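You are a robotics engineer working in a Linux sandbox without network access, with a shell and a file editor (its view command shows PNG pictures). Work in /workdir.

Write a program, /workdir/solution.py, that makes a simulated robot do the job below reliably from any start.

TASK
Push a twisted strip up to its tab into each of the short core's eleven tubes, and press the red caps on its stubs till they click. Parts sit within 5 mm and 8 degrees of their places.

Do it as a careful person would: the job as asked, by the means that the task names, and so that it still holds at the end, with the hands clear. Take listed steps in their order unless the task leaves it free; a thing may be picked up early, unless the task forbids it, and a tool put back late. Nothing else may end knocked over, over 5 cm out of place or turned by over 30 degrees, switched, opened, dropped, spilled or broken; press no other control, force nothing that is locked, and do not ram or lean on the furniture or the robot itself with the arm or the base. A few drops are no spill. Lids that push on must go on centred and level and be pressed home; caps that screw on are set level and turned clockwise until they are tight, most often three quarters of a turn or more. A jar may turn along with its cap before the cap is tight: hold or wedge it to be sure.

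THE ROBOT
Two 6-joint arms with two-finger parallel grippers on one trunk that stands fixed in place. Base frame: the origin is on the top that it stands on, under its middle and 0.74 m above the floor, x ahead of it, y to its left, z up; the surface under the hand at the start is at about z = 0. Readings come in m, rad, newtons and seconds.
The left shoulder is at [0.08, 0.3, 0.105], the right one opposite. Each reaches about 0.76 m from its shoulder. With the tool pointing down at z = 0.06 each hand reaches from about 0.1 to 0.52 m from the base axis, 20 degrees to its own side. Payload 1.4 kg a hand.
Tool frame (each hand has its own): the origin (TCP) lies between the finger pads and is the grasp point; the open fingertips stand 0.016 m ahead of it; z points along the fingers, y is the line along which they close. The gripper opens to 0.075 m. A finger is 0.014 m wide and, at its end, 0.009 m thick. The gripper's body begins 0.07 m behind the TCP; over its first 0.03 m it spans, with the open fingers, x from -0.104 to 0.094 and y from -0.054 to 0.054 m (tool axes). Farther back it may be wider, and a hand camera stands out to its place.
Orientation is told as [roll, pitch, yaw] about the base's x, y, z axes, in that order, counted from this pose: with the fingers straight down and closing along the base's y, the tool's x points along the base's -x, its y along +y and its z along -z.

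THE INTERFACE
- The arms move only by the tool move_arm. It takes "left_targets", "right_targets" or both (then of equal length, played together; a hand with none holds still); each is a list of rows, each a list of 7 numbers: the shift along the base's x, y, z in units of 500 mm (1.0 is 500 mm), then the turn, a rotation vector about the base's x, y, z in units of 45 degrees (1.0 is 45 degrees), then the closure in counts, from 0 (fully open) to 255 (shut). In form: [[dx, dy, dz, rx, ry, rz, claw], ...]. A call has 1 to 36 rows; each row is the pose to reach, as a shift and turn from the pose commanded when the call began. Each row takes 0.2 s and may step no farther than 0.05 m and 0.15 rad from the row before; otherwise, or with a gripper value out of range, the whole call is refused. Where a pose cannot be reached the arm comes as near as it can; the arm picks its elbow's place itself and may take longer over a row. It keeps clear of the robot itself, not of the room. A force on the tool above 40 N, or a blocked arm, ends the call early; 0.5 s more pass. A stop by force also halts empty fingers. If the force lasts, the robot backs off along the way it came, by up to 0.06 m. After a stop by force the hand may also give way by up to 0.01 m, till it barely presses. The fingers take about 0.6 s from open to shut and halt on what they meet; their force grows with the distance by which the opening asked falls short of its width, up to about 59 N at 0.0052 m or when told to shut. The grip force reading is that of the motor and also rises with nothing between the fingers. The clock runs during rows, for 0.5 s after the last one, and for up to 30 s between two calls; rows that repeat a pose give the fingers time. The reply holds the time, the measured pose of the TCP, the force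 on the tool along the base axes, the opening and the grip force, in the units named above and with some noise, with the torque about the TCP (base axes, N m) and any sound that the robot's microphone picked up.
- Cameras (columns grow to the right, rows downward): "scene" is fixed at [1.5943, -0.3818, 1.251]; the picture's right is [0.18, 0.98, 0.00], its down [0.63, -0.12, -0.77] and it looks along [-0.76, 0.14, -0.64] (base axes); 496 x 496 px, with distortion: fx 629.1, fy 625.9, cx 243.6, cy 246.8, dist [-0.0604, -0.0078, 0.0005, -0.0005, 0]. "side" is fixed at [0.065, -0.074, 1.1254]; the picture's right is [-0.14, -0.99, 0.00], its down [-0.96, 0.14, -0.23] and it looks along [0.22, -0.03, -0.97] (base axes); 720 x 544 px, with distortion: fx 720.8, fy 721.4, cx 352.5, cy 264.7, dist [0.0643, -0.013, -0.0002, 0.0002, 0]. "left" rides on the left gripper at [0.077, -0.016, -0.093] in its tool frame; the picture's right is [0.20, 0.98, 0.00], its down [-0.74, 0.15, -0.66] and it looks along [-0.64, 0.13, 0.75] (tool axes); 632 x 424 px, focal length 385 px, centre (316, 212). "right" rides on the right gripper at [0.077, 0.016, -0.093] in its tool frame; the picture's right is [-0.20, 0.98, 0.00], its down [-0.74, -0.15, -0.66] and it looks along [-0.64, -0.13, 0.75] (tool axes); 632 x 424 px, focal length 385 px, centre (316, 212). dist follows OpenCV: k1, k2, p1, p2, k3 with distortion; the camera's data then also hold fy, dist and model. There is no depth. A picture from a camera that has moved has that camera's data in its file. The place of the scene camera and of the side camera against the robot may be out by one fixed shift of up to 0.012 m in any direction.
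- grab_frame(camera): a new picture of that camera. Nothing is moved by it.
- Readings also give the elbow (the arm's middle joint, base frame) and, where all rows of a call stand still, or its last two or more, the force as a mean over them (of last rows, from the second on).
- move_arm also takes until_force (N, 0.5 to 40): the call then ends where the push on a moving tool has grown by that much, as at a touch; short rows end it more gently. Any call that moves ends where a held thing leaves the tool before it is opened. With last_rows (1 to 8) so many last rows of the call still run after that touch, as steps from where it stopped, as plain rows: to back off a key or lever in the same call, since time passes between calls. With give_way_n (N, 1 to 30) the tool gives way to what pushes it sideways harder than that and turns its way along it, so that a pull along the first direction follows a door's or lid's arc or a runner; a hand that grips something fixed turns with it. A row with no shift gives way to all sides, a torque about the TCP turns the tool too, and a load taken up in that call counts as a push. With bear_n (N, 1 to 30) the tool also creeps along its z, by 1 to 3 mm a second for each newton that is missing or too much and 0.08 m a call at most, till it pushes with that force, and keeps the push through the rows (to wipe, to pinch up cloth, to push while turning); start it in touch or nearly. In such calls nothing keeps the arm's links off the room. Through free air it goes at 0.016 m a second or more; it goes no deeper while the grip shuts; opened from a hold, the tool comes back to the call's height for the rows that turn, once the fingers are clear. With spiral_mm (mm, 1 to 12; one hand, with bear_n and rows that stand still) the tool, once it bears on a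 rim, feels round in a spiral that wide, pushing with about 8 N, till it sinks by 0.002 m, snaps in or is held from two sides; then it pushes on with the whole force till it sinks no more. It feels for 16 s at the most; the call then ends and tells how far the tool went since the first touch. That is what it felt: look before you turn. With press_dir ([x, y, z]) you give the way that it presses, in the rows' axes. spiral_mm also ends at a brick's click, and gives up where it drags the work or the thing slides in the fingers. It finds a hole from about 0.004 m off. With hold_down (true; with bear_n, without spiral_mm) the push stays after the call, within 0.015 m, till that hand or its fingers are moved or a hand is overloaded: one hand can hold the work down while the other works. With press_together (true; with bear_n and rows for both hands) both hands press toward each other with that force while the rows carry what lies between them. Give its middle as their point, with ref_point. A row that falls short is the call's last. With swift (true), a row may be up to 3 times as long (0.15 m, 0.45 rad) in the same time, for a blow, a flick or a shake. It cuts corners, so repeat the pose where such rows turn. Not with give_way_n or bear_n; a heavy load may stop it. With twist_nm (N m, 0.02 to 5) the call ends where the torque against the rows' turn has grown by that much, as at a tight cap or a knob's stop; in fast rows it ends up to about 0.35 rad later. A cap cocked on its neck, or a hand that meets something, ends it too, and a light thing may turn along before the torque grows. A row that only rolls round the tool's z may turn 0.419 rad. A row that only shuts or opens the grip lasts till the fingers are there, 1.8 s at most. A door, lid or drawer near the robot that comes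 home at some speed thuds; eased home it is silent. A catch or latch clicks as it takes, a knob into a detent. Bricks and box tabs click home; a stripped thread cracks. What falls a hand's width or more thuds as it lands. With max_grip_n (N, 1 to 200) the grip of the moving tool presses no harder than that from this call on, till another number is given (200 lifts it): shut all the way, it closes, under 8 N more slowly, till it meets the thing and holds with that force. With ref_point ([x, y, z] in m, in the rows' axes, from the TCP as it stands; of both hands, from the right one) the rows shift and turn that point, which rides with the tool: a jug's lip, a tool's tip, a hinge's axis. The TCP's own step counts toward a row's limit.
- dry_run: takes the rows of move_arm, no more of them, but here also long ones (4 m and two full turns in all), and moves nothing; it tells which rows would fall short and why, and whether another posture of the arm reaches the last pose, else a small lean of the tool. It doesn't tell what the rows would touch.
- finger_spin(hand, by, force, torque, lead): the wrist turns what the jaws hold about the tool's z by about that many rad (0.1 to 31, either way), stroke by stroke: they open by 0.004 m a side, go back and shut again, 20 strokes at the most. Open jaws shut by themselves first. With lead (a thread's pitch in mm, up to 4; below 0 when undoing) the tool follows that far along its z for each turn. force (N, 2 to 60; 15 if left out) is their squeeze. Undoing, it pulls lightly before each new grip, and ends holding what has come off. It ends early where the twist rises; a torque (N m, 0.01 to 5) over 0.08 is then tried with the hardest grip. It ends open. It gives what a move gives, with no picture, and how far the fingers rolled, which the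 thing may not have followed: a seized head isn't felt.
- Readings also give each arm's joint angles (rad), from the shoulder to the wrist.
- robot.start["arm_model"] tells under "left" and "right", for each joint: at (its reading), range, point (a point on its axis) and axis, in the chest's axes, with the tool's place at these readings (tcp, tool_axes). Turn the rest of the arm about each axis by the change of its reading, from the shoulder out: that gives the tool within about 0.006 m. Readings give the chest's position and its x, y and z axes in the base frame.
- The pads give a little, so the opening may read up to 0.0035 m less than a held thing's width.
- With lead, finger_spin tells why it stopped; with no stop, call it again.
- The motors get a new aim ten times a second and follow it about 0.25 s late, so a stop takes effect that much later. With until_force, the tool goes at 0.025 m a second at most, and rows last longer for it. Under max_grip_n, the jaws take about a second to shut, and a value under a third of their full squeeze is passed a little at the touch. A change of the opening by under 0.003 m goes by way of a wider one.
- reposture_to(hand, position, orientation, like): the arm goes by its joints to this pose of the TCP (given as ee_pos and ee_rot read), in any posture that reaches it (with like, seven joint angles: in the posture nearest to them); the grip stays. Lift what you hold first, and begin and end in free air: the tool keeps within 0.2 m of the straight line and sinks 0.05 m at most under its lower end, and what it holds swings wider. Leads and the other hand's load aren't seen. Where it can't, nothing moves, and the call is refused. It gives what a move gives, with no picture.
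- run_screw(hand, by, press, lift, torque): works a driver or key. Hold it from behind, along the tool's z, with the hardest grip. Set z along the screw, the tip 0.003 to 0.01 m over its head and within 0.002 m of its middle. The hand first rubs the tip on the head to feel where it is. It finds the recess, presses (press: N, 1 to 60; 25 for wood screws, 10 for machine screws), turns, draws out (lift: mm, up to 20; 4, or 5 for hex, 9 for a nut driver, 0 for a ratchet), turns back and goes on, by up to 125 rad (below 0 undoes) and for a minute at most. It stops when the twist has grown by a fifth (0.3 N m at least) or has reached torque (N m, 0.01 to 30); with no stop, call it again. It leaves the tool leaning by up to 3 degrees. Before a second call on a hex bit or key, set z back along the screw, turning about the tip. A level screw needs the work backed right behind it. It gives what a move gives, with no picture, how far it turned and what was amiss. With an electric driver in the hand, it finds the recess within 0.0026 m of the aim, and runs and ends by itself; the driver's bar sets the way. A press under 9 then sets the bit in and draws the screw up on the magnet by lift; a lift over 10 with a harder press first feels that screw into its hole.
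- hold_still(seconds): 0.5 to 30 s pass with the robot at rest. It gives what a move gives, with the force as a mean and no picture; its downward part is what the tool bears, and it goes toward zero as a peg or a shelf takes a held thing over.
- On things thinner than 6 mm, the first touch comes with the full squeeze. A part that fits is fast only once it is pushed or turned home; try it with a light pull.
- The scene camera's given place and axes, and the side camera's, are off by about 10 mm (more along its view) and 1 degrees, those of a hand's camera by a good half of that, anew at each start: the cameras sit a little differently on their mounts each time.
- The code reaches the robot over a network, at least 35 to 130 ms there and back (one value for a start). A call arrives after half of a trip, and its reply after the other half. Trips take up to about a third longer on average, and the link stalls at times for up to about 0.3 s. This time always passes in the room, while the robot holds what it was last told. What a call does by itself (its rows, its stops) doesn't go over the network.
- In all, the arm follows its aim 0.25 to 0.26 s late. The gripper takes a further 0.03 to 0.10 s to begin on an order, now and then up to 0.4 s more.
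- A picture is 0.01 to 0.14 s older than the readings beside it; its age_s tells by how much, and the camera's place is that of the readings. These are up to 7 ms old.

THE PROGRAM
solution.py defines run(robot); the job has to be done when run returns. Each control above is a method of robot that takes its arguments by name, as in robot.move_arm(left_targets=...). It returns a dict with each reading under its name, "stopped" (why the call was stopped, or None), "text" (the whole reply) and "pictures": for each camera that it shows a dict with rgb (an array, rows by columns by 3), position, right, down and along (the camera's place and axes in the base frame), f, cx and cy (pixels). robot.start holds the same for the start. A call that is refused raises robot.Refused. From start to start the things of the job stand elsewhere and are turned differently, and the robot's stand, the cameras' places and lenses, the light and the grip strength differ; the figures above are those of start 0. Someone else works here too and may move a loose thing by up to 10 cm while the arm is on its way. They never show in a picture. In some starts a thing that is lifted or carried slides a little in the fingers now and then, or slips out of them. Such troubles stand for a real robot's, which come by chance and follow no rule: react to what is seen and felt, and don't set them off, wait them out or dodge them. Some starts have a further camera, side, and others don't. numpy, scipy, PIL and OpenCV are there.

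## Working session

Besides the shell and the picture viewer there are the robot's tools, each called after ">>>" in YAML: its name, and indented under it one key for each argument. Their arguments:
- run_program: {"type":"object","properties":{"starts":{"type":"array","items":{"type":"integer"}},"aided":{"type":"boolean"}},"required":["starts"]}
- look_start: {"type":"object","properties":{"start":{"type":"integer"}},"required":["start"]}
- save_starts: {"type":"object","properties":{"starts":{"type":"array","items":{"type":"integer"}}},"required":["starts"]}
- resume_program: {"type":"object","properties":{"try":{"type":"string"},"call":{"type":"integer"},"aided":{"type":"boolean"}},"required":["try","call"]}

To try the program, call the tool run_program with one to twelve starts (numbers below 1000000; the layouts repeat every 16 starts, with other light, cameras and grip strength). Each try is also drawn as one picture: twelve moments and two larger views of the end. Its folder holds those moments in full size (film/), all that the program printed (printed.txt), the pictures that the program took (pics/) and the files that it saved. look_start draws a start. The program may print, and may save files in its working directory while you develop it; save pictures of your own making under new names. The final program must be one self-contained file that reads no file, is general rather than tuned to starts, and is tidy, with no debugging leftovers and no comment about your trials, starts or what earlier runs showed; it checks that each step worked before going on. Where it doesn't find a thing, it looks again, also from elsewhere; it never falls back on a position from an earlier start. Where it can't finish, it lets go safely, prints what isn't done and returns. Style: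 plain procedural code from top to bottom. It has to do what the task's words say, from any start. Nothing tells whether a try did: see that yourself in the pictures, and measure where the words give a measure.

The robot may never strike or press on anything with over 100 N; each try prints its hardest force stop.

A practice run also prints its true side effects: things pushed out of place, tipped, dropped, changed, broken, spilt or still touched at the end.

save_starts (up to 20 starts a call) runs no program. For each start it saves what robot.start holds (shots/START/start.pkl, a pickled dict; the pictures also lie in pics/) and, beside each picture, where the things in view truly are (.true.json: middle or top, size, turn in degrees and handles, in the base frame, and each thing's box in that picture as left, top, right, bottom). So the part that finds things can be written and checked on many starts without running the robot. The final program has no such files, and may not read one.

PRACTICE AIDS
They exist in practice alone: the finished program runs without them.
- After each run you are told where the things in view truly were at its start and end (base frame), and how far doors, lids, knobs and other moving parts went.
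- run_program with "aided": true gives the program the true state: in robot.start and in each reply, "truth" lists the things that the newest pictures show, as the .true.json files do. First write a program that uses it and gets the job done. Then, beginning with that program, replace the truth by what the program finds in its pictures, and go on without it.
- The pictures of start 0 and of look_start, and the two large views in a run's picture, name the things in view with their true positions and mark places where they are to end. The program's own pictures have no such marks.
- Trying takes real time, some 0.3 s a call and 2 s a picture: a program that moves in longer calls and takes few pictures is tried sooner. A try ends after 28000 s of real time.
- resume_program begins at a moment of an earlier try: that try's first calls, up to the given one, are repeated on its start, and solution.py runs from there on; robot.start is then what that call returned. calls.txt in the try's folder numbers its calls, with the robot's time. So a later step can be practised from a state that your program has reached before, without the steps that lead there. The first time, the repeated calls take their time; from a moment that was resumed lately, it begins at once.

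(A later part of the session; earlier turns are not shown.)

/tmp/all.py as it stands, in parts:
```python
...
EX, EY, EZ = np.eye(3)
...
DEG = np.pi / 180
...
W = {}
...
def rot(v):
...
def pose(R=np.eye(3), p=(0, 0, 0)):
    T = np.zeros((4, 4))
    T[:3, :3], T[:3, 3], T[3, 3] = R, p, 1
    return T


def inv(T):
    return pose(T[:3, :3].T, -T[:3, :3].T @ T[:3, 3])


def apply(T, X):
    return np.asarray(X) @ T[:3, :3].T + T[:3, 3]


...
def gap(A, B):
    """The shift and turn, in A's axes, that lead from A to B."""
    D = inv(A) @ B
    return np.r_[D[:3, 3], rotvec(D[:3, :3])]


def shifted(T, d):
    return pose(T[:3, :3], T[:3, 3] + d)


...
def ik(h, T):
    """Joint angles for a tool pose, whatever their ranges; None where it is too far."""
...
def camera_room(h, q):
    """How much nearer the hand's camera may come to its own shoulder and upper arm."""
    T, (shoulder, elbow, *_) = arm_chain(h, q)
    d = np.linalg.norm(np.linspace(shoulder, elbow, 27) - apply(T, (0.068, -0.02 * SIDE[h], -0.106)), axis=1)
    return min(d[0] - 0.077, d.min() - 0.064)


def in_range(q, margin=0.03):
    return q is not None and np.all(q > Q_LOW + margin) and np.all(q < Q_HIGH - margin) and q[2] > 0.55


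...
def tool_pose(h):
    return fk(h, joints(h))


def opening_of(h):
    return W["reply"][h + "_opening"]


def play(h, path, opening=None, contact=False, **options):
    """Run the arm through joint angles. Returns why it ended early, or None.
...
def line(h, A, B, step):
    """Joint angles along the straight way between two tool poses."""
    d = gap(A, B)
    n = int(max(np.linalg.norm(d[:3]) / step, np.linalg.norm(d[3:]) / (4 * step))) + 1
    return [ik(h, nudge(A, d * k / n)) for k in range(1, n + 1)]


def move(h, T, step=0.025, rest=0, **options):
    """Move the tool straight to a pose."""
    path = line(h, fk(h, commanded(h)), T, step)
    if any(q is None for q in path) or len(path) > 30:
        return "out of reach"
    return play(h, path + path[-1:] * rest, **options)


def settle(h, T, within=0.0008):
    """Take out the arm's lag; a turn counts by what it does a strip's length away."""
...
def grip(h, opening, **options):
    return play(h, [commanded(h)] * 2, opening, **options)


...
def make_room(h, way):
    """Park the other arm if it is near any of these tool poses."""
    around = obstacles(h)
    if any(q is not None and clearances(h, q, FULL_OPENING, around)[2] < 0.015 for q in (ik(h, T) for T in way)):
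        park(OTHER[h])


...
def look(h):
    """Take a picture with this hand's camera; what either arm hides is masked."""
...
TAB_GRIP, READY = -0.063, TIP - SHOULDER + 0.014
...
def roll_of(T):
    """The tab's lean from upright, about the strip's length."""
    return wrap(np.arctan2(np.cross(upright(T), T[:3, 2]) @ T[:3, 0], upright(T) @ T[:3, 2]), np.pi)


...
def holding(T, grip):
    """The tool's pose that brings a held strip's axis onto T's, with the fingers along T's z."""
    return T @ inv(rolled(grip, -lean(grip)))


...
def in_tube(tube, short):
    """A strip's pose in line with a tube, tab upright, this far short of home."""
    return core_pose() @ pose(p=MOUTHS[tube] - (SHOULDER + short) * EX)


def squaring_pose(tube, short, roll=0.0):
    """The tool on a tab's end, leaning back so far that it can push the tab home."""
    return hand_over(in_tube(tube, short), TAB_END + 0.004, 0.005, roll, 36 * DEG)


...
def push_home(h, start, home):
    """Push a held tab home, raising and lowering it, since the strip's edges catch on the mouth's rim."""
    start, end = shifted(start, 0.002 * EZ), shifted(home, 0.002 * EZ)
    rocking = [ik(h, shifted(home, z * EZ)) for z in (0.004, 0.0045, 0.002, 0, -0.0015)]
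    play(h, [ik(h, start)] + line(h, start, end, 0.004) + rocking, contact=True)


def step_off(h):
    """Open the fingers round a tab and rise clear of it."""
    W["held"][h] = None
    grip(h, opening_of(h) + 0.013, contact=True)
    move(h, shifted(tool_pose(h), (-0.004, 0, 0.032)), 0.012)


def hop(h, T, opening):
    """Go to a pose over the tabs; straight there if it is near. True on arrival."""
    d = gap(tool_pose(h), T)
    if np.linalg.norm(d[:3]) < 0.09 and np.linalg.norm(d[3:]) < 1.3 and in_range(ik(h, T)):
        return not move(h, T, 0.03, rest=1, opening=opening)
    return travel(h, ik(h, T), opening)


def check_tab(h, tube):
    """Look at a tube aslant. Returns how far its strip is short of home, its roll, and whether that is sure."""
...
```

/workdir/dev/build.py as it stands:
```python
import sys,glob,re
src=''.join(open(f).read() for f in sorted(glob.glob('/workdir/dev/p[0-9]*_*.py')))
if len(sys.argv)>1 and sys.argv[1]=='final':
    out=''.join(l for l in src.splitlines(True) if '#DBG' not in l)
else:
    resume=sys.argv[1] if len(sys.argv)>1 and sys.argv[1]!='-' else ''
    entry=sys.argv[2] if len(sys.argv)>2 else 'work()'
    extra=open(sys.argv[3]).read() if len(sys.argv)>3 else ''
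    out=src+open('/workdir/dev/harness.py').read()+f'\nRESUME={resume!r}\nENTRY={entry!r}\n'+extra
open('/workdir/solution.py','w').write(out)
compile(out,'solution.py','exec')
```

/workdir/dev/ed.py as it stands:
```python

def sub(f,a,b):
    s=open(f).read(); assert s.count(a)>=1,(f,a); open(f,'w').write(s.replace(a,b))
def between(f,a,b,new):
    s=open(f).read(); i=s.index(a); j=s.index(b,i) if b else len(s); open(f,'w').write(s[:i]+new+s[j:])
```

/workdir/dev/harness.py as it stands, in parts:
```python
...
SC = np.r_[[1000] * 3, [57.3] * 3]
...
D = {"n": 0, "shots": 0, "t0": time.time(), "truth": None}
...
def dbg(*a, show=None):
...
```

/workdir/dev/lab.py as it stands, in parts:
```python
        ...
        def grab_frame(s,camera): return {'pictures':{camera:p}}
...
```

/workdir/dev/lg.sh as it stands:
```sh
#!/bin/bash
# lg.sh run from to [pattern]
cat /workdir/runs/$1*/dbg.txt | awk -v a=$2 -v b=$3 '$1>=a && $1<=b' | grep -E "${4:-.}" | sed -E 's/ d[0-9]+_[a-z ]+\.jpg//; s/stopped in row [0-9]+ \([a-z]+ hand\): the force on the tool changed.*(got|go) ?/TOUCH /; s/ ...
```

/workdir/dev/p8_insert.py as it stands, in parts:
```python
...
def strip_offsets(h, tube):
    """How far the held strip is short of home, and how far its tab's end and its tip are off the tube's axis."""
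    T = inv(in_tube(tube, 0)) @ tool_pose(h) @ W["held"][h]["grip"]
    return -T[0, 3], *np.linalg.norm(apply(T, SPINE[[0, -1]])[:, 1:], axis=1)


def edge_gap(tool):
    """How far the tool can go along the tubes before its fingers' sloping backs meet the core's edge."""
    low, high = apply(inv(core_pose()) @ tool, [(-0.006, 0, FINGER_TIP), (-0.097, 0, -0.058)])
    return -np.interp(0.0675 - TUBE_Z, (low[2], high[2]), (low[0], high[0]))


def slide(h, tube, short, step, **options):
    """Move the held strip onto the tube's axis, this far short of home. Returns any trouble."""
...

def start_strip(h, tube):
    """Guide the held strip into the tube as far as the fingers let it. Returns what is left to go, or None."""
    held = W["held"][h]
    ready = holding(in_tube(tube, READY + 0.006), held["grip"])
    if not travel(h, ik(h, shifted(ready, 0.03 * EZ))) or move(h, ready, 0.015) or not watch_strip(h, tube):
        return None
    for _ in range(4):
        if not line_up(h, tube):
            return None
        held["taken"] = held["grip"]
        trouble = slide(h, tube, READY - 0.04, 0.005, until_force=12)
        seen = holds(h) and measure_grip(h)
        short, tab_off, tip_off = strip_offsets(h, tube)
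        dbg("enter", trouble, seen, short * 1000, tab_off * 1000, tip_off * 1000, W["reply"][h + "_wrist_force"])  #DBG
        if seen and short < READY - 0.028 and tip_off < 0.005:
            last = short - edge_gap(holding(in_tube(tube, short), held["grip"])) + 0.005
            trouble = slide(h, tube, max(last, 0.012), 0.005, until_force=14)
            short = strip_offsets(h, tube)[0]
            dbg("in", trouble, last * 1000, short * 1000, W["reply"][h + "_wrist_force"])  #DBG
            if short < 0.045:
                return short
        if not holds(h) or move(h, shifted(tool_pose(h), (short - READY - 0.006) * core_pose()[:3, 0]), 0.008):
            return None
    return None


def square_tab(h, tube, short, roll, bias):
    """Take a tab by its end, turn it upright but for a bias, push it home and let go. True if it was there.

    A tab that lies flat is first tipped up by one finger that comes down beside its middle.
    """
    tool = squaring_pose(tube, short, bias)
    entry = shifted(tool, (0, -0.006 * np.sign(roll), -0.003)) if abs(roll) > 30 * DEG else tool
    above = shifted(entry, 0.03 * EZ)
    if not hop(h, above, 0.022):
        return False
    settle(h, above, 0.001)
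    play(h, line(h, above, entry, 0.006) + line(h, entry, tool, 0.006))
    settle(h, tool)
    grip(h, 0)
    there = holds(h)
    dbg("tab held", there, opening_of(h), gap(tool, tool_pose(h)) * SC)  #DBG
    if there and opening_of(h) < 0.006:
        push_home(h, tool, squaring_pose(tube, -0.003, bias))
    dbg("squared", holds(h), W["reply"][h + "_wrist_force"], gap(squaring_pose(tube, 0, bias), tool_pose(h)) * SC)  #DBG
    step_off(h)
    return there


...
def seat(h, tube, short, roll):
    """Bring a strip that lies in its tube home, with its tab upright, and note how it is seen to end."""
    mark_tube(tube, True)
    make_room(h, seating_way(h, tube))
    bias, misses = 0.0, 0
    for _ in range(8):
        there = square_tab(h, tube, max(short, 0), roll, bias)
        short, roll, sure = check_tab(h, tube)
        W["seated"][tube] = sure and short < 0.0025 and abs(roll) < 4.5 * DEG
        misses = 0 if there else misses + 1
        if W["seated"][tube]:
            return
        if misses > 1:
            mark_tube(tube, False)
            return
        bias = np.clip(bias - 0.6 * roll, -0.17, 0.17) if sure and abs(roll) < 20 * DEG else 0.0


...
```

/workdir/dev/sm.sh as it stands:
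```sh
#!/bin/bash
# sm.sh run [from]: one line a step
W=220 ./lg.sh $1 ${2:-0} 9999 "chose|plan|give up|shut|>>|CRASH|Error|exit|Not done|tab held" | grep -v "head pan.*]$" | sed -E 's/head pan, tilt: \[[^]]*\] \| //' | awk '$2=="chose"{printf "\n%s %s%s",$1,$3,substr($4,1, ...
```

View /workdir/v/m.png

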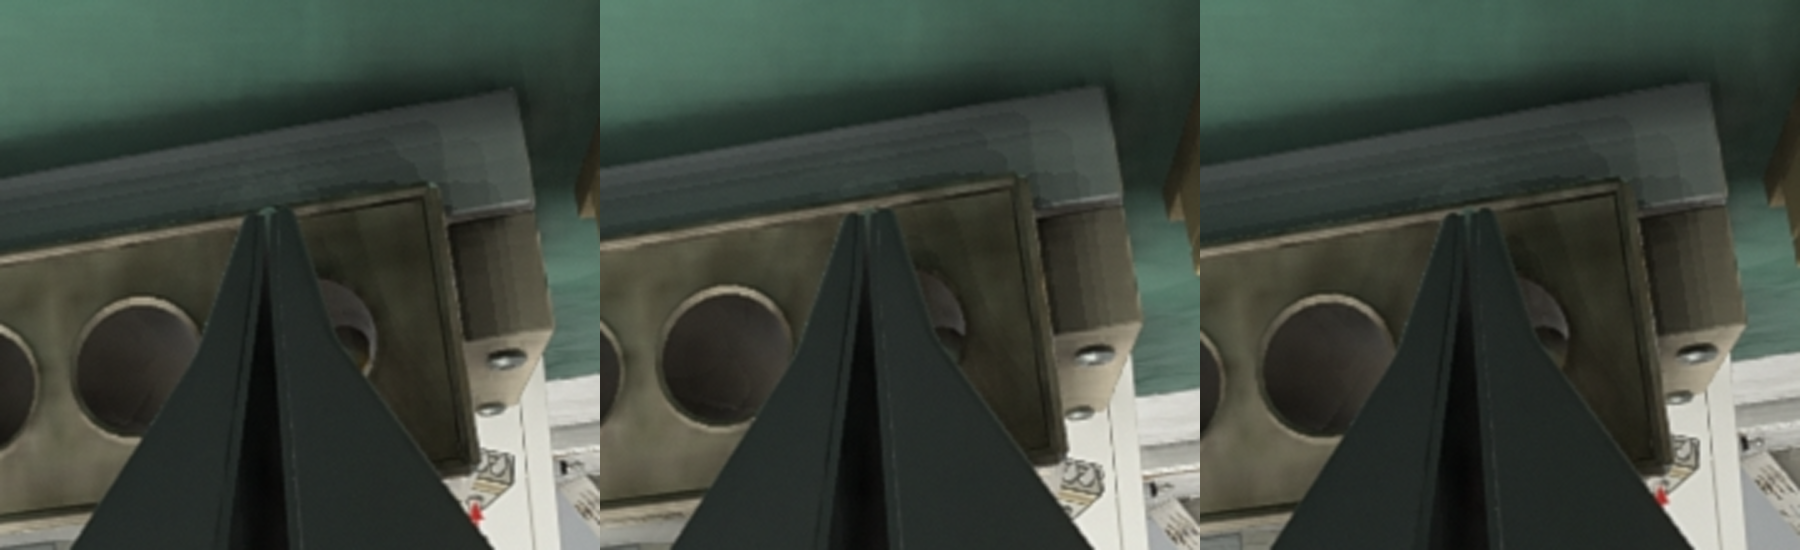

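```bash
cd /workdir/dev; cat > x30.py <<'EOF'

def tr(h,tube,tag):
    W["robot"].grab_frame(camera=h)
    y = in_tube(tube, 0)[1, 3]
    t = [x for x in D["truth"] or [] if x["name"][0] == "t" and abs(x["centre"][2] - 0.044) < 0.005 and abs(x["centre"][1] - y) < 0.013]
    dbg(tag, [(x["centre"],x["tilt"],x.get("turn",x.get("yaw"))) for x in t], opening_of(h), W["reply"][h + "_wrist_force"], apply(inv(in_tube(tube,0)), tool_pose(h)[:3,3])*1000-apply(inv(in_tube(tube,0)), squaring_pose(tube,0)[:3,3])*1000, gap(squaring_pose(tube,0),tool_pose(h))[3:]/DEG)

def exp():
    h,tube="right",0
    # touch the core's edge with shut fingers beside an empty tube
    for t2 in (2,):
        tool=squaring_pose(t2,0.01); above=shifted(tool,0.03*EZ)
        hop(h,above,0.002); settle(h,above,0.001); play(h,line(h,above,tool,0.006)); settle(h,tool)
        for s in (0.004,0,-0.003,-0.006,-0.009,-0.012,-0.015):
            move(h,squaring_pose(t2,s),contact=True); tr(h,t2,f"touch {s}")
        move(h,above)
    for back in (0.003,0.006):
        short,roll,sure=check_tab(h,tube)
        tool=squaring_pose(tube,max(short,0)+back); above=shifted(tool,0.03*EZ)
        hop(h,above,0.022); settle(h,above,0.001); play(h,line(h,above,tool,0.006)); settle(h,tool)
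        grip(h,0); tr(h,tube,"shut")
        push_home(h,tool,squaring_pose(tube,-0.004+back)); tr(h,tube,"push")
        step_off(h); tr(h,tube,"off")
    check_tab(h,tube)
EOF
python build.py /workdir/runs/022_start22/pic0105.pkl@105 'exp()' x30.py; cat p6_find.py | sed -n 1,93p
```

```text
# ---------------------------------------------------------------- finding things

def core_marks():
    x0, x1, y0, y1, z = LABEL
    return np.vstack([MOUTHS, [(x, y, z) for x in (x0, x1) for y in (y0, y1)]])


def eyes_on_core(h, middle, distances):
    return eyes_round(middle, distances, (105 * SIDE[h], 190 * SIDE[h]), (30, 65))


def grazing(eyes, point):
    """A penalty for eyes that would see the core's face nearly edge-on."""
    return 2 * np.maximum(0.42 + unit(eyes - point)[:, 0], 0)


def find_core(h, places):
    """Look at one likely place after another, following up each row of mouths, till the core is seen."""
    places = list(places)
    for _ in range(12):
        middle = places.pop(0)
        places.append(middle)
        eyes = eyes_on_core(h, middle, (0.27, 0.38))
        if go_to_see(h, middle + 1.25 * MOUTHS, eyes, penalties=grazing(eyes, middle)):
            view = look(h)
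            if sight_core(view):
                return True
            row = row_of_mouths(view)[1]
            dbg("row", len(row))  #DBG
            if len(row) >= 4:
                places.insert(0, row.mean(0))
    return False


def calibrate(h):
    """Sight the core from the postures about which the calibration knows least."""
    def doubt(q):
        return np.linalg.slogdet(core_spread({"hand": h, "q": q - offsets(h), "T": fk(h, q) @ mount(h)}))[1]

    sightings = 0
    for _ in range(9):
        eyes = eyes_on_core(h, core_pose()[:3, 3], (0.16, 0.33))
        penalties = grazing(eyes, core_pose()[:3, 3]) / 2
        options = list(itertools.islice(viewpoints(h, apply(core_pose(), core_marks()), None, eyes, penalties), 25))
        if options and travel(h, max(options, key=doubt), FULL_OPENING):
            view = look(h)
            sightings += sight_core(view)
        if sightings == 5:
            break
    return sightings >= 3


def mat_points():
    """A grid over the mat, where parts may lie."""
    grid = apply(core_pose(), [(x, y, 0.01 - TUBE_Z) for x in np.arange(-0.29, 0.18, 0.03)
                               for y in np.arange(-0.57, 0.58, 0.03)])
    return np.array([p for p in grid if on_mat(p) and p[0] > 0.08 and fixed_distance(p[None] + 0.03 * EZ)[0] > 0.005])


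def look_round(h):
    view = look(h)
    map_strips(view)
    map_caps(view)
    return view


def scan(h, X, weights=None, distances=(0.27, 0.36)):
    """Look down on some points and bring the map up to date."""
    eyes = eyes_round(np.average(X, 0, weights), distances, (0, 360), (55, 90))
    return look_round(h) if go_to_see(h, X, eyes, weights) else None


def survey(X):
    """Scan points patch by patch, from left to right."""
    unseen = np.ones(len(X))
    for _ in range(14):
        if np.sum(unseen > 0.3) <= 0.02 * len(X):
            break
        edge = np.percentile(X[unseen > 0.3, 1], 96)
        patch = (unseen > 0.3) & (X[:, 1] > edge - 0.2)
        h = "left" if X[patch, 1].mean() > 0 else "right"
        view = scan(h, X[patch], unseen[patch])
        unseen[patch] *= 0.7
        if view is not None:
            framed = sample(cv2.erode(view["free"], np.ones((25, 25))), project(view, X)) > 0.99
            unseen[framed & ~behind_fixtures(view, X)] = 0


def search_near(p, radius=0.17):
    X = mat_points()
    survey(X[np.linalg.norm((X - p)[:, :2], axis=1) < radius])
```

>>> resume_program:
  try: "022_start22"
  call: 105
  aided: true

```text
start 22: the program ran to its end; ended at 274 s after 52 calls; force stops 0; side effects: none; picture: runs/027_start22/film.png
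truly, at the start (base frame, m): tabbed strip middle [0.37, 0.295, 0.013], turned -104.0 degrees; tabbed strip middle [0.359, 0.194, 0.03], turned 0.0 degrees; tabbed strip middle [0.303, 0.316, 0.009], turned 117.0 degrees; tabbed strip middle [0.359, 0.128, 0.03], turned 0.0 degrees; tabbed strip middle [0.231, 0.015, 0.009], turned -46.0 degrees; tabbed strip middle [0.323, 0.024, 0.015], turned 85.0 degrees; tabbed strip middle [0.289, -0.105, 0.009], turned 178.0 degrees; tabbed strip middle [0.359, -0.407, 0.03], turned 0.0 degrees; tabbed strip middle [0.293, -0.598, 0.009], turned -146.0 degrees; tabbed strip middle [0.359, -0.473, 0.03], turned 0.0 degrees; tabbed strip middle [0.275, -0.283, 0.01], turned -129.0 degrees; red dust cap middle [0.198, -0.155, 0.01], turned -161.0 degrees; red dust cap middle [0.228, -0.416, 0.01], turned -140.0 degrees; leaflet middle [0.627, -0.171, 0.133], turned -92.0 degrees
truly, at the end (base frame, m): tabbed strip middle [0.37, 0.295, 0.013], turned -104.0 degrees; tabbed strip middle [0.359, 0.194, 0.03], turned 0.0 degrees; tabbed strip middle [0.303, 0.316, 0.009], turned 117.0 degrees; tabbed strip middle [0.359, 0.128, 0.03], turned 0.0 degrees; tabbed strip middle [0.231, 0.015, 0.009], turned -46.0 degrees; tabbed strip middle [0.409, -0.015, 0.043], turned 0.0 degrees; tabbed strip middle [0.289, -0.105, 0.009], turned 178.0 degrees; tabbed strip middle [0.359, -0.407, 0.03], turned 0.0 degrees; tabbed strip middle [0.293, -0.598, 0.009], turned -146.0 degrees; tabbed strip middle [0.359, -0.473, 0.03], turned 0.0 degrees; tabbed strip middle [0.275, -0.283, 0.01], turned -129.0 degrees; red dust cap middle [0.228, -0.416, 0.01], turned -140.0 degrees; leaflet middle [0.627, -0.171, 0.133], turned -92.0 degrees
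```

```bash
cd /workdir/dev; W=170 ./lg.sh 027_start22 0 900 | cut -c1-150
```

```text
114 touch 0.004 [] 0.0015 [-0.7, -1.3, -0.1] [-4.0,-0.1,-0.3] [-0.157,0.328,0.137] 
116 touch 0 [] 0.0015 [-2.5, -0.8, 0.8] [-2.3,-0.1,-0.9] [-0.118,0.652,-0.084] 
118 touch -0.003 [] 0.0015 [-6.8, -2.8, 2.7] [-2.0,-0.4,-1.6] [-0.4,1.6,-0.4] 
120 touch -0.006 [] 0.0015 [-6.2, -0.1, 2.4] [-2.2,-0.9,-2.5] [-0.4,2.2,-0.5] 
122 touch -0.009 [] 0.0014 [-7.2, -0.4, 2.1] [-2.2,-1.1,-3.0] [-0.4,2.9,-0.7] 
124 touch -0.012 [] 0.0014 [-8.7, 0.1, 3.5] [-2.3,-1.4,-4.1] [-0.5,3.6,-0.8] 
126 touch -0.015 [] 0.0014 [-10.5, -0.1, 4.9] [-2.2,-1.8,-4.4] [-0.3,4.3,-1.1] 
129 tab True 0.8691 [-4.8,-0.5,-1.4,0.5,-0.0,-0.0] [(0.404, 0.043, 0)]
136 shut [([0.404, -0.015, 0.043], 0, 0.0)] 0.0007 [0.4, 0.6, -0.9] [-8.0,1.1,-0.2] [-0.288,0.039,0.149] 
138 push [([0.409, -0.016, 0.043], 0, 0.0)] 0.0007 [-2.9, -0.3, 3.8] [-2.0,-1.6,-0.1] [0.252,0.748,-0.443] 
141 off [([0.409, -0.016, 0.043], 0, 0.0)] 0.0134 [0.0, 0.9, 0.2] [-6.1,-2.6,30.2] [0.337,0.569,-0.696] 
143 tab True 0.884 [0.1,-0.8,-1.4,0.6,-0.0,0.0] [(0.409, 0.043, 0)]
150 shut [([0.409, -0.016, 0.043], 0, 0.0)] 0.0009 [0.6, 0.3, 0.2] [-5.9,0.2,0.3] [-0.184,-0.017,-0.086] 
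152 push [([0.409, -0.015, 0.043], 0, 0.0)] 0.0009 [-2.0, -0.8, 1.4] [-4.6,-0.5,0.1] [-0.047,0.182,-0.142] 
155 off [([0.409, -0.015, 0.043], 0, 0.0)] 0.0136 [1.2, 0.6, -1.2] [-7.7,-0.1,31.1] [-0.201,0.058,-0.392] 
157 tab True 0.9251 [-0.0,0.2,-1.4,0.9,-0.0,-0.0] [(0.409, 0.043, 0)]
157 sim 274.4 real 37 cpu 5
```

```bash
cd /workdir/dev; cat p4_map.py; ./sm.sh 022_start45; W=170 ./lg.sh 022_start45 355 376 | cut -c1-150
```

```text
# ---------------------------------------------------------------- caps
# A cap's frame lies in its middle, with z up.

CAP_RADIUS, CAP_HEIGHT = 0.012, 0.019
RING = np.c_[np.cos(np.arange(72) * 5 * DEG), np.sin(np.arange(72) * 5 * DEG), np.zeros(72)]
CAP_RIMS = np.vstack([r * RING + z * EZ for r, z in ((0.012, -0.0095), (0.012, 0.0083), (0.0108, 0.0095))])
CAP_SHAPE = np.vstack([r * RING[::6] + z * EZ for r, z in ((0.012, -0.0095), (0.012, 0), (0.012, 0.0095), (0.006, 0.0095))])


def measure_cap(view, T, reach):
    hull = cv2.convexHull(project(view, CAP_RIMS, T).astype(np.float32), returnPoints=False)[:, 0]
    starts, sides = CAP_RIMS[hull], CAP_RIMS[np.roll(hull, 1)] - CAP_RIMS[hull]
    lengths = np.linalg.norm(sides, axis=1)
    way = np.arange(0, lengths.sum(), 0.0015)
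    k = np.searchsorted(np.cumsum(lengths), way)
    X = starts[k] + unit(sides[k]) * (way - (np.cumsum(lengths) - lengths)[k])[:, None]
    uv, n = edge_normals(view, T, X, unit(sides[k]), unit(X))
    mirroring = (X[:, 2] > 0.009) & (0 < unit(apply(inv(T), view["T"][:3, 3]))[2] < 0.45)
    use = (sample(view["free"], uv - 5 * n) > 0.99) & ~mirroring
    miss, strength = find_edges(-view["redness"], uv[use], n[use], reach)
    return X[use], n[use], miss, np.clip((strength - 2) / 8, 0, 1)


def sight_stub(view, stub):
    """Set a close view's pose by a stub's chamfers and flanks. Returns how well they stand out."""
    T = core_pose() @ pose(p=(*STUBS[stub], -TUBE_Z))
    eye = unit(apply(inv(T), view["T"][:3, 3]) * (1, 1, 0))
    near, side = RING[RING @ eye > -0.2], np.cross(EZ, eye)
    flanks = [s * 0.0093 * side + z * EZ for s in (1, -1) for z in np.linspace(0.072, 0.083, 12)]
    X = np.vstack([0.0125 * near + 0.0707 * EZ, 0.0083 * near + 0.0852 * EZ, flanks])
    along = np.vstack([np.cross(EZ, near)] * 2 + [np.tile(EZ, (len(flanks), 1))])
    uv, n = edge_normals(view, T, X, along, X)
    clear = view["free"] * (1 - cv2.dilate((view["red"] > 0.1).astype(np.uint8), np.ones((7, 7))))
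    shifts = np.array(list(itertools.product(np.arange(-14, 14.1, 0.5), repeat=2)))
    spots = uv + shifts[:, None]
    inner, middle, outer = (sample(view["grey"], spots + s * n) for s in (-2, 0, 2))
    signal = np.where(along[:, 2] > 0, abs(inner - outer) / 2, middle - np.maximum(inner, outer))
    score = np.mean(np.sqrt(np.clip(signal, 0, 16)) * sample(clear, spots), 1)
    best = np.argmax(score * np.exp(-0.5 * np.sum(shifts ** 2, 1) / 15 ** 2))
    depth = apply(inv(view["T"]) @ T, X)[:, 2].mean()
    if score[best] > 1:
        view["T"] = nudge(view["T"], np.r_[-shifts[best] * depth / view["f"], 0, 0, 0, 0])
    W["dbg"] = shifts[best], np.sort(score[np.linalg.norm(shifts - shifts[best], axis=1) > 4])[-1]  #DBG
    return score[best]


def fit_cap(views, T, shift, rise):
    cov = np.diag(np.array([shift, shift, rise, 0.7 * DEG, 0.7 * DEG, 0.01 * DEG]) ** 2)
    T, _, agree = fit_outline(views, T, measure_cap, cov, (12, 9, 7, 5, 4, 3, 2, 2))
    return T, agree


def red_spots(view):
    """Where red patches of a cap's size lie, on the mat or loose on the core."""
    _, _, stats, middles = cv2.connectedComponentsWithStats((view["red"] > 0.3).astype(np.uint8))
    spots = []
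    for uv, pixels in zip(middles[1:], stats[1:, 4]):
        spot = on_plane(view, uv, CORE_TOP + CAP_HEIGHT / 2)
        if in_core(spot[None])[0]:
            loose = np.linalg.norm(apply(inv(core_pose()), spot)[:2] - STUBS, axis=1).min() > 0.02
        else:
            spot = on_plane(view, uv, CAP_HEIGHT / 2)
            loose = on_mat(spot)
        if loose and 0.00015 < pixels * (apply(inv(view["T"]), spot)[2] / view["f"]) ** 2 < 0.0012:
            spots.append(spot)
    return spots


# ---------------------------------------------------------------- the map of loose parts

SPINE = np.outer(np.linspace(TAB_END, TIP, 15), EX)


def in_sight(view, X):
    """The share of these points that a view shows."""
    ahead = apply(inv(view["T"]), X)[:, 2] > 0.03
    return np.mean((sample(view["free"], project(view, X)) > 0.99) & ahead)


def behind_fixtures(view, X):
    steps = X[:, None] + unit(view["T"][:3, 3] - X)[:, None] * np.arange(0.015, 0.12, 0.015)[:, None]
    return fixed_distance(steps.reshape(-1, 3)).reshape(len(X), -1).min(1) < 0


def overlap(A, B):
    """The share of strip A that lies along strip B."""
    X = apply(inv(B) @ A, SPINE)
    return np.mean((np.hypot(X[:, 1], X[:, 2]) < 0.008) & (abs(X[:, 0]) < TIP + 0.005))


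def same_strip(view, A, B):
    flat = [pose(T[:3, :3], on_plane(view, project(view, T[:3, 3]), 0.01)) for T in (A, B)]
    return max(overlap(A, B), overlap(*flat)) > 0.3 and abs(A[:3, 0] @ B[:3, 0]) > 0.95


def grounded(view, T, heights):
    """A part set down on what must bear it, given the heights at which it may seem to float.

    Half of the least is put down to its distance from the eye, half to the arm, which will err alike.
    """
    height = min(heights, key=abs)
    height = height if abs(height) < 0.008 else 0.0
    ray = (T - view["T"])[:3, 3]
    return {"T": shifted(T, -height / 2 * (EZ + ray / min(ray[2], -0.05))), "lift": height / 2, "fails": 0}


def strip_sighting(view, guess, rough):
    """A strip near the guess as this view shows it, or None."""
    support, T, _ = fit_strip([view], guess, rough)
    possible = strip_support(view, T)[1]
    heights = apply(T, SPINE)[:, 2]
    if support < max(110, 0.5 * possible) or not -0.005 < heights.min() < 0.05 or not on_mat(T[:3, 3]):
        return None
    whole = in_sight(view, apply(T, SPINE * 1.06)) == 1
    X, (x, y, _) = apply(T, STRIP_SHAPE), apply(inv(core_pose()), T[:3, 3])
    floats = [np.minimum(fixed_distance(X), X[:, 2]).min()]
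    if abs(x) < 0.015 and 0.2 < abs(y) < 0.4 and T[:3, 0] @ core_pose()[:3, 0] > 0.99:
        floats = [T[2, 3] - RACKED_Z] + floats * int(T[2, 3] > 0.036)
    return dict(grounded(view, T, floats), support=support, whole=whole and support > 0.62 * possible)


def merge(view, parts, found, shape, same):
    """Bring a list of parts up to date with a view's sightings; what it should show and doesn't is dropped."""
    rest, kept = list(parts), []
    for seen in found:
        twins = sorted((p for p in rest if same(p["T"], seen["T"])), key=lambda p: -p["fails"])
        rest = [p for p in rest if not any(p is t for t in twins)]
        if twins and (seen["whole"] or not twins[0]["whole"] and seen["support"] > twins[0]["support"]):
            twins[0].update(seen, fails=twins[0]["fails"])
        kept.append(twins[0] if twins else seen)
    parts[:] = kept + [p for p in rest if in_sight(view, apply(p["T"], shape)) < 0.9
                       or behind_fixtures(view, apply(p["T"], shape)).mean() > 0.2]


def map_strips(view):
    found, skip = [], np.zeros(view["grey"].shape, np.uint8)

    def consider(guess, rough):
        seen = strip_sighting(view, guess, rough)
        twins = [s for s in found if seen and same_strip(view, seen["T"], s["T"])]
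        if seen and all(seen["support"] > s["support"] for s in twins):
            found[:] = [s for s in found if not any(s is t for t in twins)] + [seen]
            if seen["whole"]:
                draw_strip(view, seen["T"], skip)

    for known in W["strips"]:
        if in_sight(view, apply(known["T"], SPINE)) > 0.6:
            consider(known["T"], True)
    for guess in strip_guesses(view, cv2.dilate(skip, np.ones((5, 5))) > 0):
        if not any(s["whole"] and same_strip(view, guess, s["T"]) for s in found):
            consider(guess, True)
    merge(view, W["strips"], found, SPINE, lambda A, B: same_strip(view, A, B))


def map_caps(view):
    found = []
    for spot in red_spots(view):
        T, agree = fit_cap([view], pose(p=spot), 0.005, 0.005)
        whole = agree > 0.6 and in_sight(view, apply(T, CAP_RIMS)) == 1
        T = T if whole else pose(p=spot)
        X = apply(T, CAP_SHAPE)
        floats = [np.minimum(fixed_distance(X), X[:, 2]).min()]
        found.append(dict(grounded(view, T, floats), support=agree + 0.01, whole=whole))
    merge(view, W["caps"], found, CAP_SHAPE, lambda A, B: np.linalg.norm((A - B)[:2, 3]) < 0.02)

54 capN* (40,0,0.046)True 0.0226
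69 0l (-0.063,16,15,1,0.003,0.026,31) 0.0009 s
101 1l (-0.063,0,15,1,0.001,0.014,1) 0.0006 s
133 2l (-0.063,0,15,1,0.001,0.014,0) 0.0008 s
168 3l (-0.063,0,15,1,0.001,0.014,0) 0.0007 s
201 4r (-0.063,16,-3,1,0.001,0.03,43) 0.0008 s s s s s s
295 5r (-0.063,-16,15,1,0.001,0.026,-30) 0.0006 s
324 6l* (-0.063,0,15,-1,0.005,0.034,76) 0.0218
339 6r* (-0.063,0,35,-1,0.005,0.034,-75) 0.0221
356 6r (-0.063,0,-3,1,0.005,0.034,-74) 0.0215 MISS MISS
402 6r* (-0.063,8,35,-1,0.001,0.029,39) 0.0008
418 6r (-0.063,0,5,1,0.007,0.014,0) 0.0025 GIVEUP@434 True
442 6r
457 6r* (-0.063,0,25,-1,0.007,0.014,0) 0.0012
472 6r (-0.063,0,15,1,0.007,0.014,0) 0.0011 [499 TOUCH  ] [505 TOUCH  ] [512 TOUCH  ] GIVEUP@514 True
523 6l* (-0.063,-8,15,-1,0.003,0.035,84) 0.0222
537 6r NoneNone
540 6r (-0.063,0,25,1,0.003,0.035,-89) 0.0226 GIVEUP@592 True
600 6r (-0.063,0,25,1,0.007,0.014,0) 0.001 [617 TOUCH  ] [630 TOUCH  ] [642 TOUCH  ] [653 TOUCH  ] GIVEUP@655 True
664 6r
668 6r* (-0.025,0,15,1,0.007,0.027,-89) 0.0085 [683 TOUCH  ] GIVEUP@683 True [697 the held thing]
exit
356 sim 655.0 real 650 cpu 117
356 chose 6 right [0.213,-0.145,0.007] -37.38 -75.26 False 
358 close True 209.8 [0.213,-0.146,0.009] -38 -73.8
358 plan -0.00144 (-0.063, 0, -3, 1, 0.005, 0.034, -74) False 
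361 down 2.394 [-0.288,-0.542,0.002] [2.6, -1.7, 11.0] 
362 at grasp [0.1,-0.2,-3.3,0.4,0.2,-0.0] 
363 shut 0.0215 56.2 True [-0.1,1.0,-3.3,0.3,0.2,-0.0] 
368 grip True 119 218 [0.7,-0.5,1.2,-0.0,1.6,-0.8] [-0.096,0.227,0.176]
368 off 140.1 1.697 2.792 
373 grip True 93 150 [-0.3,0.1,-0.6,1.8,0.4,-0.1] [-0.143,0.228,0.176]
373 enter None True 93.58 0.9879 2.092 [-1.6, -1.0, -0.3] 
374 in None 35.3 37.68 [-2.2, -0.2, -0.5] 
```

```bash
cd /workdir/dev; python - <<'EOF'
from ed import *
sub('p8_insert.py','''            last = short - edge_gap(holding(in_tube(tube, short), held["grip"])) + 0.005
            trouble = slide(h, tube, max(last, 0.012), 0.005, until_force=14)
            short = strip_offsets(h, tube)[0]
            dbg("in", trouble, last * 1000, short * 1000, W["reply"][h + "_wrist_force"])  #DBG
            if short < 0.045:
                return short
''','''            short = push_in(h, tube)
            if 0.024 < short < 0.06 and lean_back(h, tube, short):
                short = push_in(h, tube)
            if short < 0.04:
                return short
''')
sub('p8_insert.py','''def start_strip(h, tube):''','''def push_in(h, tube):
    """Push the held strip in till the fingers near the core's edge. Returns what is left to go."""
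    last = 0.005 - edge_gap(holding(in_tube(tube, 0), W["held"][h]["grip"]))
    trouble = slide(h, tube, max(last, 0.012), 0.005, until_force=14)  #DBG
    dbg("in", trouble, last * 1000, strip_offsets(h, tube)[0] * 1000, opening_of(h), W["reply"][h + "_wrist_force"])  #DBG
    if 0:  #DBG
    slide(h, tube, max(last, 0.012), 0.005, until_force=14)
    return strip_offsets(h, tube)[0]


def lean_back(h, tube, short):
    """Lean the hand back about the tab, which turns in the pinch as the tube keeps its strip level."""
    held = W["held"][h]
    pinch = pose(p=apply(held["grip"], TAB_GRIP * EX))
    turn = 24 * DEG - np.arctan2(held["grip"][2, 0], -held["grip"][0, 0])
    grips = [pinch @ pose(rot(EY * angle)) @ inv(pinch) @ held["grip"] for angle in (turn + 2 * DEG, turn)]
    tools = [holding(in_tube(tube, short), G) for G in grips]
    if turn < 3 * DEG or not in_range(ik(h, tools[0])) or camera_room(h, ik(h, tools[0])) < 0:
        return False
    make_room(h, tools)
    move(h, tools[0], 0.015, contact=True)
    held["grip"] = grips[1]
    dbg("lean", turn / DEG, gap(tools[0], tool_pose(h)) * SC, opening_of(h), W["reply"][h + "_wrist_force"])  #DBG
    return not move(h, tools[1])


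def start_strip(h, tube):''')
s=open('p8_insert.py').read()
s=s.replace('''    trouble = slide(h, tube, max(last, 0.012), 0.005, until_force=14)  #DBG
    dbg("in", trouble, last * 1000, strip_offsets(h, tube)[0] * 1000, opening_of(h), W["reply"][h + "_wrist_force"])  #DBG
    if 0:  #DBG
    slide(h, tube, max(last, 0.012), 0.005, until_force=14)
''','''    slide(h, tube, max(last, 0.012), 0.005, until_force=14)
    dbg("in", last * 1000, strip_offsets(h, tube)[0] * 1000, opening_of(h), W["reply"][h + "_wrist_force"])  #DBG
''')
open('p8_insert.py','w').write(s)
sub('p8_insert.py','''def square_tab(h, tube, short, roll, bias):
    """Take a tab by its end, turn it upright but for a bias, push it home and let go. True if it was there.

    A tab that lies flat is first tipped up by one finger that comes down beside its middle.
    """
    tool = squaring_pose(tube, short, bias)
    entry = shifted(tool, (0, -0.006 * np.sign(roll), -0.003)) if abs(roll) > 30 * DEG else tool
''','''def square_tab(h, tube, short, roll, bias, back):
    """Take a tab by its end, turn it upright but for a bias, push it home and let go. True if it was there.

    A tab that lies flat is first tipped up by one finger that comes down beside its middle.
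    The fingers take hold farther back by `back`, so as to stay clear of the core.
    """
    tool = squaring_pose(tube, short + back, bias)
    entry = shifted(tool, (back, -0.006 * np.sign(roll), -0.003)) if abs(roll) > 30 * DEG else tool
''')
sub('p8_insert.py','squaring_pose(tube, -0.003, bias))','squaring_pose(tube, back - 0.004, bias))')
sub('p8_insert.py','''    for _ in range(8):
        there = square_tab(h, tube, max(short, 0), roll, bias)
''','''    for back in (0.003, 0.004, 0.006, 0.001, 0.003, 0.005, 0.007, 0.002):
        there = square_tab(h, tube, max(short, 0), roll, bias, 0.0 if misses else back)
''')
EOF
cat > x31.py <<'EOF'

def tr(h,tube,tag):
    v=look(h)
    y = in_tube(tube, 0)[1, 3]
    t = [x for x in D["truth"] or [] if x["name"][0] == "t" and abs(x["centre"][2] - 0.044) < 0.01 and abs(x["centre"][1] - y) < 0.013]
    dbg(tag, [(x["centre"],x["tilt"],x.get("turn",x.get("yaw"))) for x in t], show=(v,[]))

def exp():
    h,tube="right",6
    tr("left",tube,"before")
    short=strip_offsets(h,tube)[0]
    lean_back(h,tube,short)
    tr("left",tube,"leant")
    short=push_in(h,tube)
    tr("left",tube,"pushed")
    roll = roll_of(tool_pose(h) @ W["held"][h]["grip"])
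    step_off(h)
    tr("left",tube,"off")
    seat(h, tube, short, roll)
EOF
python build.py /workdir/runs/022_start45/pic0373.pkl@374 'exp()' x31.py
```

```text
(no output)
```

>>> resume_program:
  try: "022_start45"
  call: 374
  aided: true

```text
start 45: the program ran to its end; ended at 742 s after 39 calls; force stops 0; side effects: none; picture: runs/028_start45/film.png
truly, at the start (base frame, m): tabbed strip middle [0.355, 0.282, 0.009], turned -1.0 degrees; tabbed strip middle [0.368, 0.306, 0.009], turned 173.0 degrees; tabbed strip middle [0.359, 0.161, 0.03], turned 0.0 degrees; tabbed strip middle [0.194, 0.002, 0.009], turned -6.0 degrees; tabbed strip middle [0.359, 0.095, 0.03], turned 0.0 degrees; tabbed strip middle [0.359, 0.062, 0.03], turned 0.0 degrees; tabbed strip middle [0.242, -0.391, 0.009], turned -90.0 degrees; tabbed strip middle [0.228, -0.137, 0.009], turned 130.0 degrees; tabbed strip middle [0.268, -0.292, 0.009], turned -161.0 degrees; tabbed strip middle [0.359, -0.415, 0.018], turned -94.0 degrees; tabbed strip middle [0.393, -0.585, 0.01], turned -164.0 degrees; red dust cap middle [0.179, 0.03, 0.01], turned 28.0 degrees; red dust cap middle [0.332, -0.141, 0.01], turned -130.0 degrees; leaflet middle [0.627, -0.177, 0.133], turned -92.0 degrees
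truly, at the end (base frame, m): tabbed strip middle [0.409, -0.015, 0.043], turned 0.0 degrees; tabbed strip middle [0.203, 0.214, 0.009], turned 84.0 degrees; tabbed strip middle [0.408, -0.043, 0.043], turned 0.0 degrees; tabbed strip middle [0.409, -0.183, 0.043], turned 0.0 degrees; tabbed strip middle [0.409, -0.071, 0.043], turned 0.0 degrees; tabbed strip middle [0.409, -0.1, 0.043], turned 0.0 degrees; tabbed strip middle [0.408, -0.155, 0.043], turned 0.0 degrees; tabbed strip middle [0.409, -0.127, 0.043], turned -1.0 degrees; tabbed strip middle [0.268, -0.292, 0.009], turned -161.0 degrees; tabbed strip middle [0.359, -0.415, 0.018], turned -94.0 degrees; tabbed strip middle [0.393, -0.585, 0.01], turned -164.0 degrees; red dust cap middle [0.179, 0.03, 0.01], turned 28.0 degrees; red dust cap middle [0.282, -0.078, 0.01], turned -129.0 degrees; leaflet middle [0.627, -0.177, 0.133], turned -92.0 degrees
```

```bash
cd /workdir/dev; W=170 ./lg.sh 028_start45 0 900 | cut -c1-150
```

```text
375 before [([0.369, -0.182, 0.045], 104, 1.0)]
376 lean 25.38 [8.0,-0.5,1.4,-0.3,1.5,-0.9] 0.0011 [3.0, 0.5, -3.7] 
378 leant [([0.358, -0.183, 0.045], 179, 1.0)]
379 in 13.14 18.19 0.0009 [-2.1, -0.5, -4.0] 
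380 pushed [([0.383, -0.183, 0.046], 180, 0.0)]
383 off [([0.382, -0.183, 0.043], 176, 0.0)]
390 tab held True 0.001 [0.921,-0.108,0.957,0.033,0.163,-0.293] 
391 squared True [-5.7, -1.4, 11.8] [2.6,0.2,-1.9,-0.2,0.9,-0.1] 
395 tab True 0.8103 [-9.1,-0.5,-1.4,5.2,-0.0,-0.1] [(0.4, 0.043, 175)]
399 tab held True 0.0002 [-0.284,0.117,0.265,-0.012,-0.387,0.087] 
400 squared True [-9.0, 0.5, 14.3] [3.1,-1.5,-1.4,-0.1,1.2,-0.2] 
404 tab True 0.7793 [0.2,0.5,-1.4,-9.9,-0.0,0.1] [(0.409, 0.042, 169)]
408 tab held True 0.0007 [0.007,0.166,0.623,-0.082,0.045,0.126] 
409 squared True [-4.6, -0.3, 8.8] [4.9,-0.6,-2.4,0.1,0.6,-0.2] 
413 tab True 0.7539 [0.5,-0.1,-1.5,0.7,-0.0,0.0] [(0.409, 0.043, 180)]
413 sim 741.9 real 46 cpu 4
```

```bash
cd /workdir/dev; W=130 ./lg.sh 022_start25 490 556 "grip|off|enter|in |shut|give|>>|down"; echo; W=130 ./lg.sh 022_start22 636 673 "grip|off|enter|in |shut|give|>>|down"; echo;  W=200 ./lg.sh 022_start22 1032 1070 "grip|off|enter|in |shut|give|>>|down|chose"
```

```text
496 down 3.25 [-2.6,-0.7,0.8] [2.8, -3.1, 21.2] 
498 shut 0.0012 50.9 True [0.3,-3.1,-5.3,1.4,0.5,-0.5] 
503 grip True 124 248 [-0.2,-0.4,1.5,1.2,2.4,-0.4] [-0.081,0.279,0.13]
503 off 141.5 3.517 3.428 
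508 grip True 92 228 [-0.13,-0.145,0.15,0.849,0.714,-0.119] [-0.129,0.278,0.129]
508 enter None False 93.4 1.495 2.054 [-0.9, -0.4, -0.8] 
510 grip True 128 252 [0.429,-0.114,-0.603,0.34,0.155,0.011] [-0.083,0.279,0.13]
510 off 139.3 1.875 1.389 
513 grip True 87 216 [-0.2,-0.2,1.1,0.1,0.7,-0.0] [-0.128,0.277,0.13]
513 enter None False 94.77 0.7718 0.1446 [-1.7, -1.8, -0.5] 
515 grip True 120 250 [0.113,-0.095,-0.012,0.12,0.006,-0.11] [-0.084,0.278,0.131]
515 off 139 1.743 1.434 
521 grip True 85 210 [0.1,-0.2,1.1,0.1,1.2,-0.3] [-0.129,0.278,0.131]
521 enter None False 93.49 0.6889 0.3623 [-1.0, -1.8, -0.5] 
523 grip True 119 250 [-0.18,0.065,-0.722,0.23,0.022,0.207] [-0.082,0.277,0.131]
523 off 140.7 1.098 1.408 
526 grip True 93 214 [-0.0,-0.3,1.3,0.0,0.7,-0.2] [-0.129,0.277,0.129]
526 enter None False 93.45 0.6217 0.3131 [-0.6, -1.3, -0.2] 
527 give up True [0.205,0.035,0.053] 
533 down 0.6139 [0.2,1.1,0.0] [1.5, -3.1, 17.2] 
545 down 1.221 [-0.173,-0.726,0.008] [1.8, 0.0, 13.3] 
547 shut 0.0015 50.9 True [0.0,-2.2,-1.5,0.3,0.3,-0.3] 
552 grip True 62 252 [1.9,-0.3,6.6,-2.1,0.7,0.9] [-0.102,0.2,0.166]
554 grip True 55 232 [1.8,0.0,2.3,0.6,-1.4,0.4] [-0.072,0.173,0.158]
554 give up True [0.204,0.033,0.053] 

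640 down 3.407 [-1.7,-1.0,-0.5] [-1.0, -9.9, 26.0] 
642 shut 0.0009 53 True [3.2,8.7,-6.6,-1.4,0.8,0.1] 
647 grip False 128 260 [0.6,0.1,-3.3,1.1,0.7,-0.3] [-0.069,0.236,0.131]
647 off 140.1 3.522 4.72 
650 grip False 128 264 [0.8,-0.2,-3.6,0.2,0.7,-0.6] [-0.076,0.236,0.127]
650 off 133.4 0.3211 0.1382 
653 grip False 95 222 [0.77,-0.226,-0.188,-0.026,0.279,-0.337] [-0.115,0.236,0.127]
653 enter None False 95.64 0.7785 1.084 [-0.6, -0.2, -1.0] 
655 grip False 126 262 [0.895,-0.286,-0.231,0.679,0.372,-0.792] [-0.073,0.236,0.127]
655 off 137 0.9954 1.591 
660 grip False 121 256 [-0.963,0.134,-0.426,-0.058,-0.131,0.098] [-0.101,0.239,0.128]
660 enter None True 108.3 4.202 5.759 [-3.1, -1.7, 1.3] 
662 grip False 135 276 [-0.6,-0.0,0.1,-1.3,-0.0,0.3] [-0.083,0.235,0.128]
662 off 126.9 1.361 1.664 
665 grip False 99 224 [0.134,-0.189,0.12,0.115,0.18,-0.219] [-0.115,0.237,0.128]
665 enter None False 94.8 0.9199 1.725 [-1.9, -0.3, -0.1] 
667 grip False 137 266 [0.697,0.03,0.201,0.078,-0.121,-0.051] [-0.072,0.237,0.126]
667 off 137.5 1.458 2.203 
672 grip False 122 254 [-0.831,0.112,-0.093,-0.277,0.129,0.201] [-0.101,0.238,0.126]
672 enter None True 108.3 5.456 3.169 [-3.8, -1.5, 2.3] 
673 give up True [0.204,-0.207,0.058] 

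1032 chose 10 right [0.278,-0.414,0.034] 91.35 -87.7 True 
1036 chose 10 right [0.208,-0.073,0.01] 19.19 -0.5095 False 
1042 down 2.196 [-0.841,-0.119,0.026] [1.8, -0.1, 13.3] 
1044 shut 0.0026 52.7 True [0.4,0.1,-4.3,-0.1,0.6,0.1] 
1047   >> right OOR: row 3 (row 3: the arm would meet the robot's body; short by 0.006 m and 0.0 rad)
1047 give up True [0.193,-0.293,0.055] 
1051 down 2.671 [-1.4,-1.4,0.0] [3.9, 0.4, 22.8] 
1054 chose 10 right [0.204,-0.08,0.01] 16.83 -8.128e-11 False 
1059   >> TOUCH 
1059 down 6.005 [0.266,-0.974,-0.291] [-2.6, -2.6, 10.5] 
1061 shut 0.0009 52.8 True [-4.1,-6.3,-4.3,1.4,-0.4,-1.3] 
1066   >> right OOR: row 3 (row 3: the arm would meet the robot's body; short by 0.006 m and 0.0 rad)
1066 down 13.19 [-1.3,-0.6,0.0] [2.3, 0.2, 23.2] 
1066 give up True [0.125,-0.085,0.033] 
```

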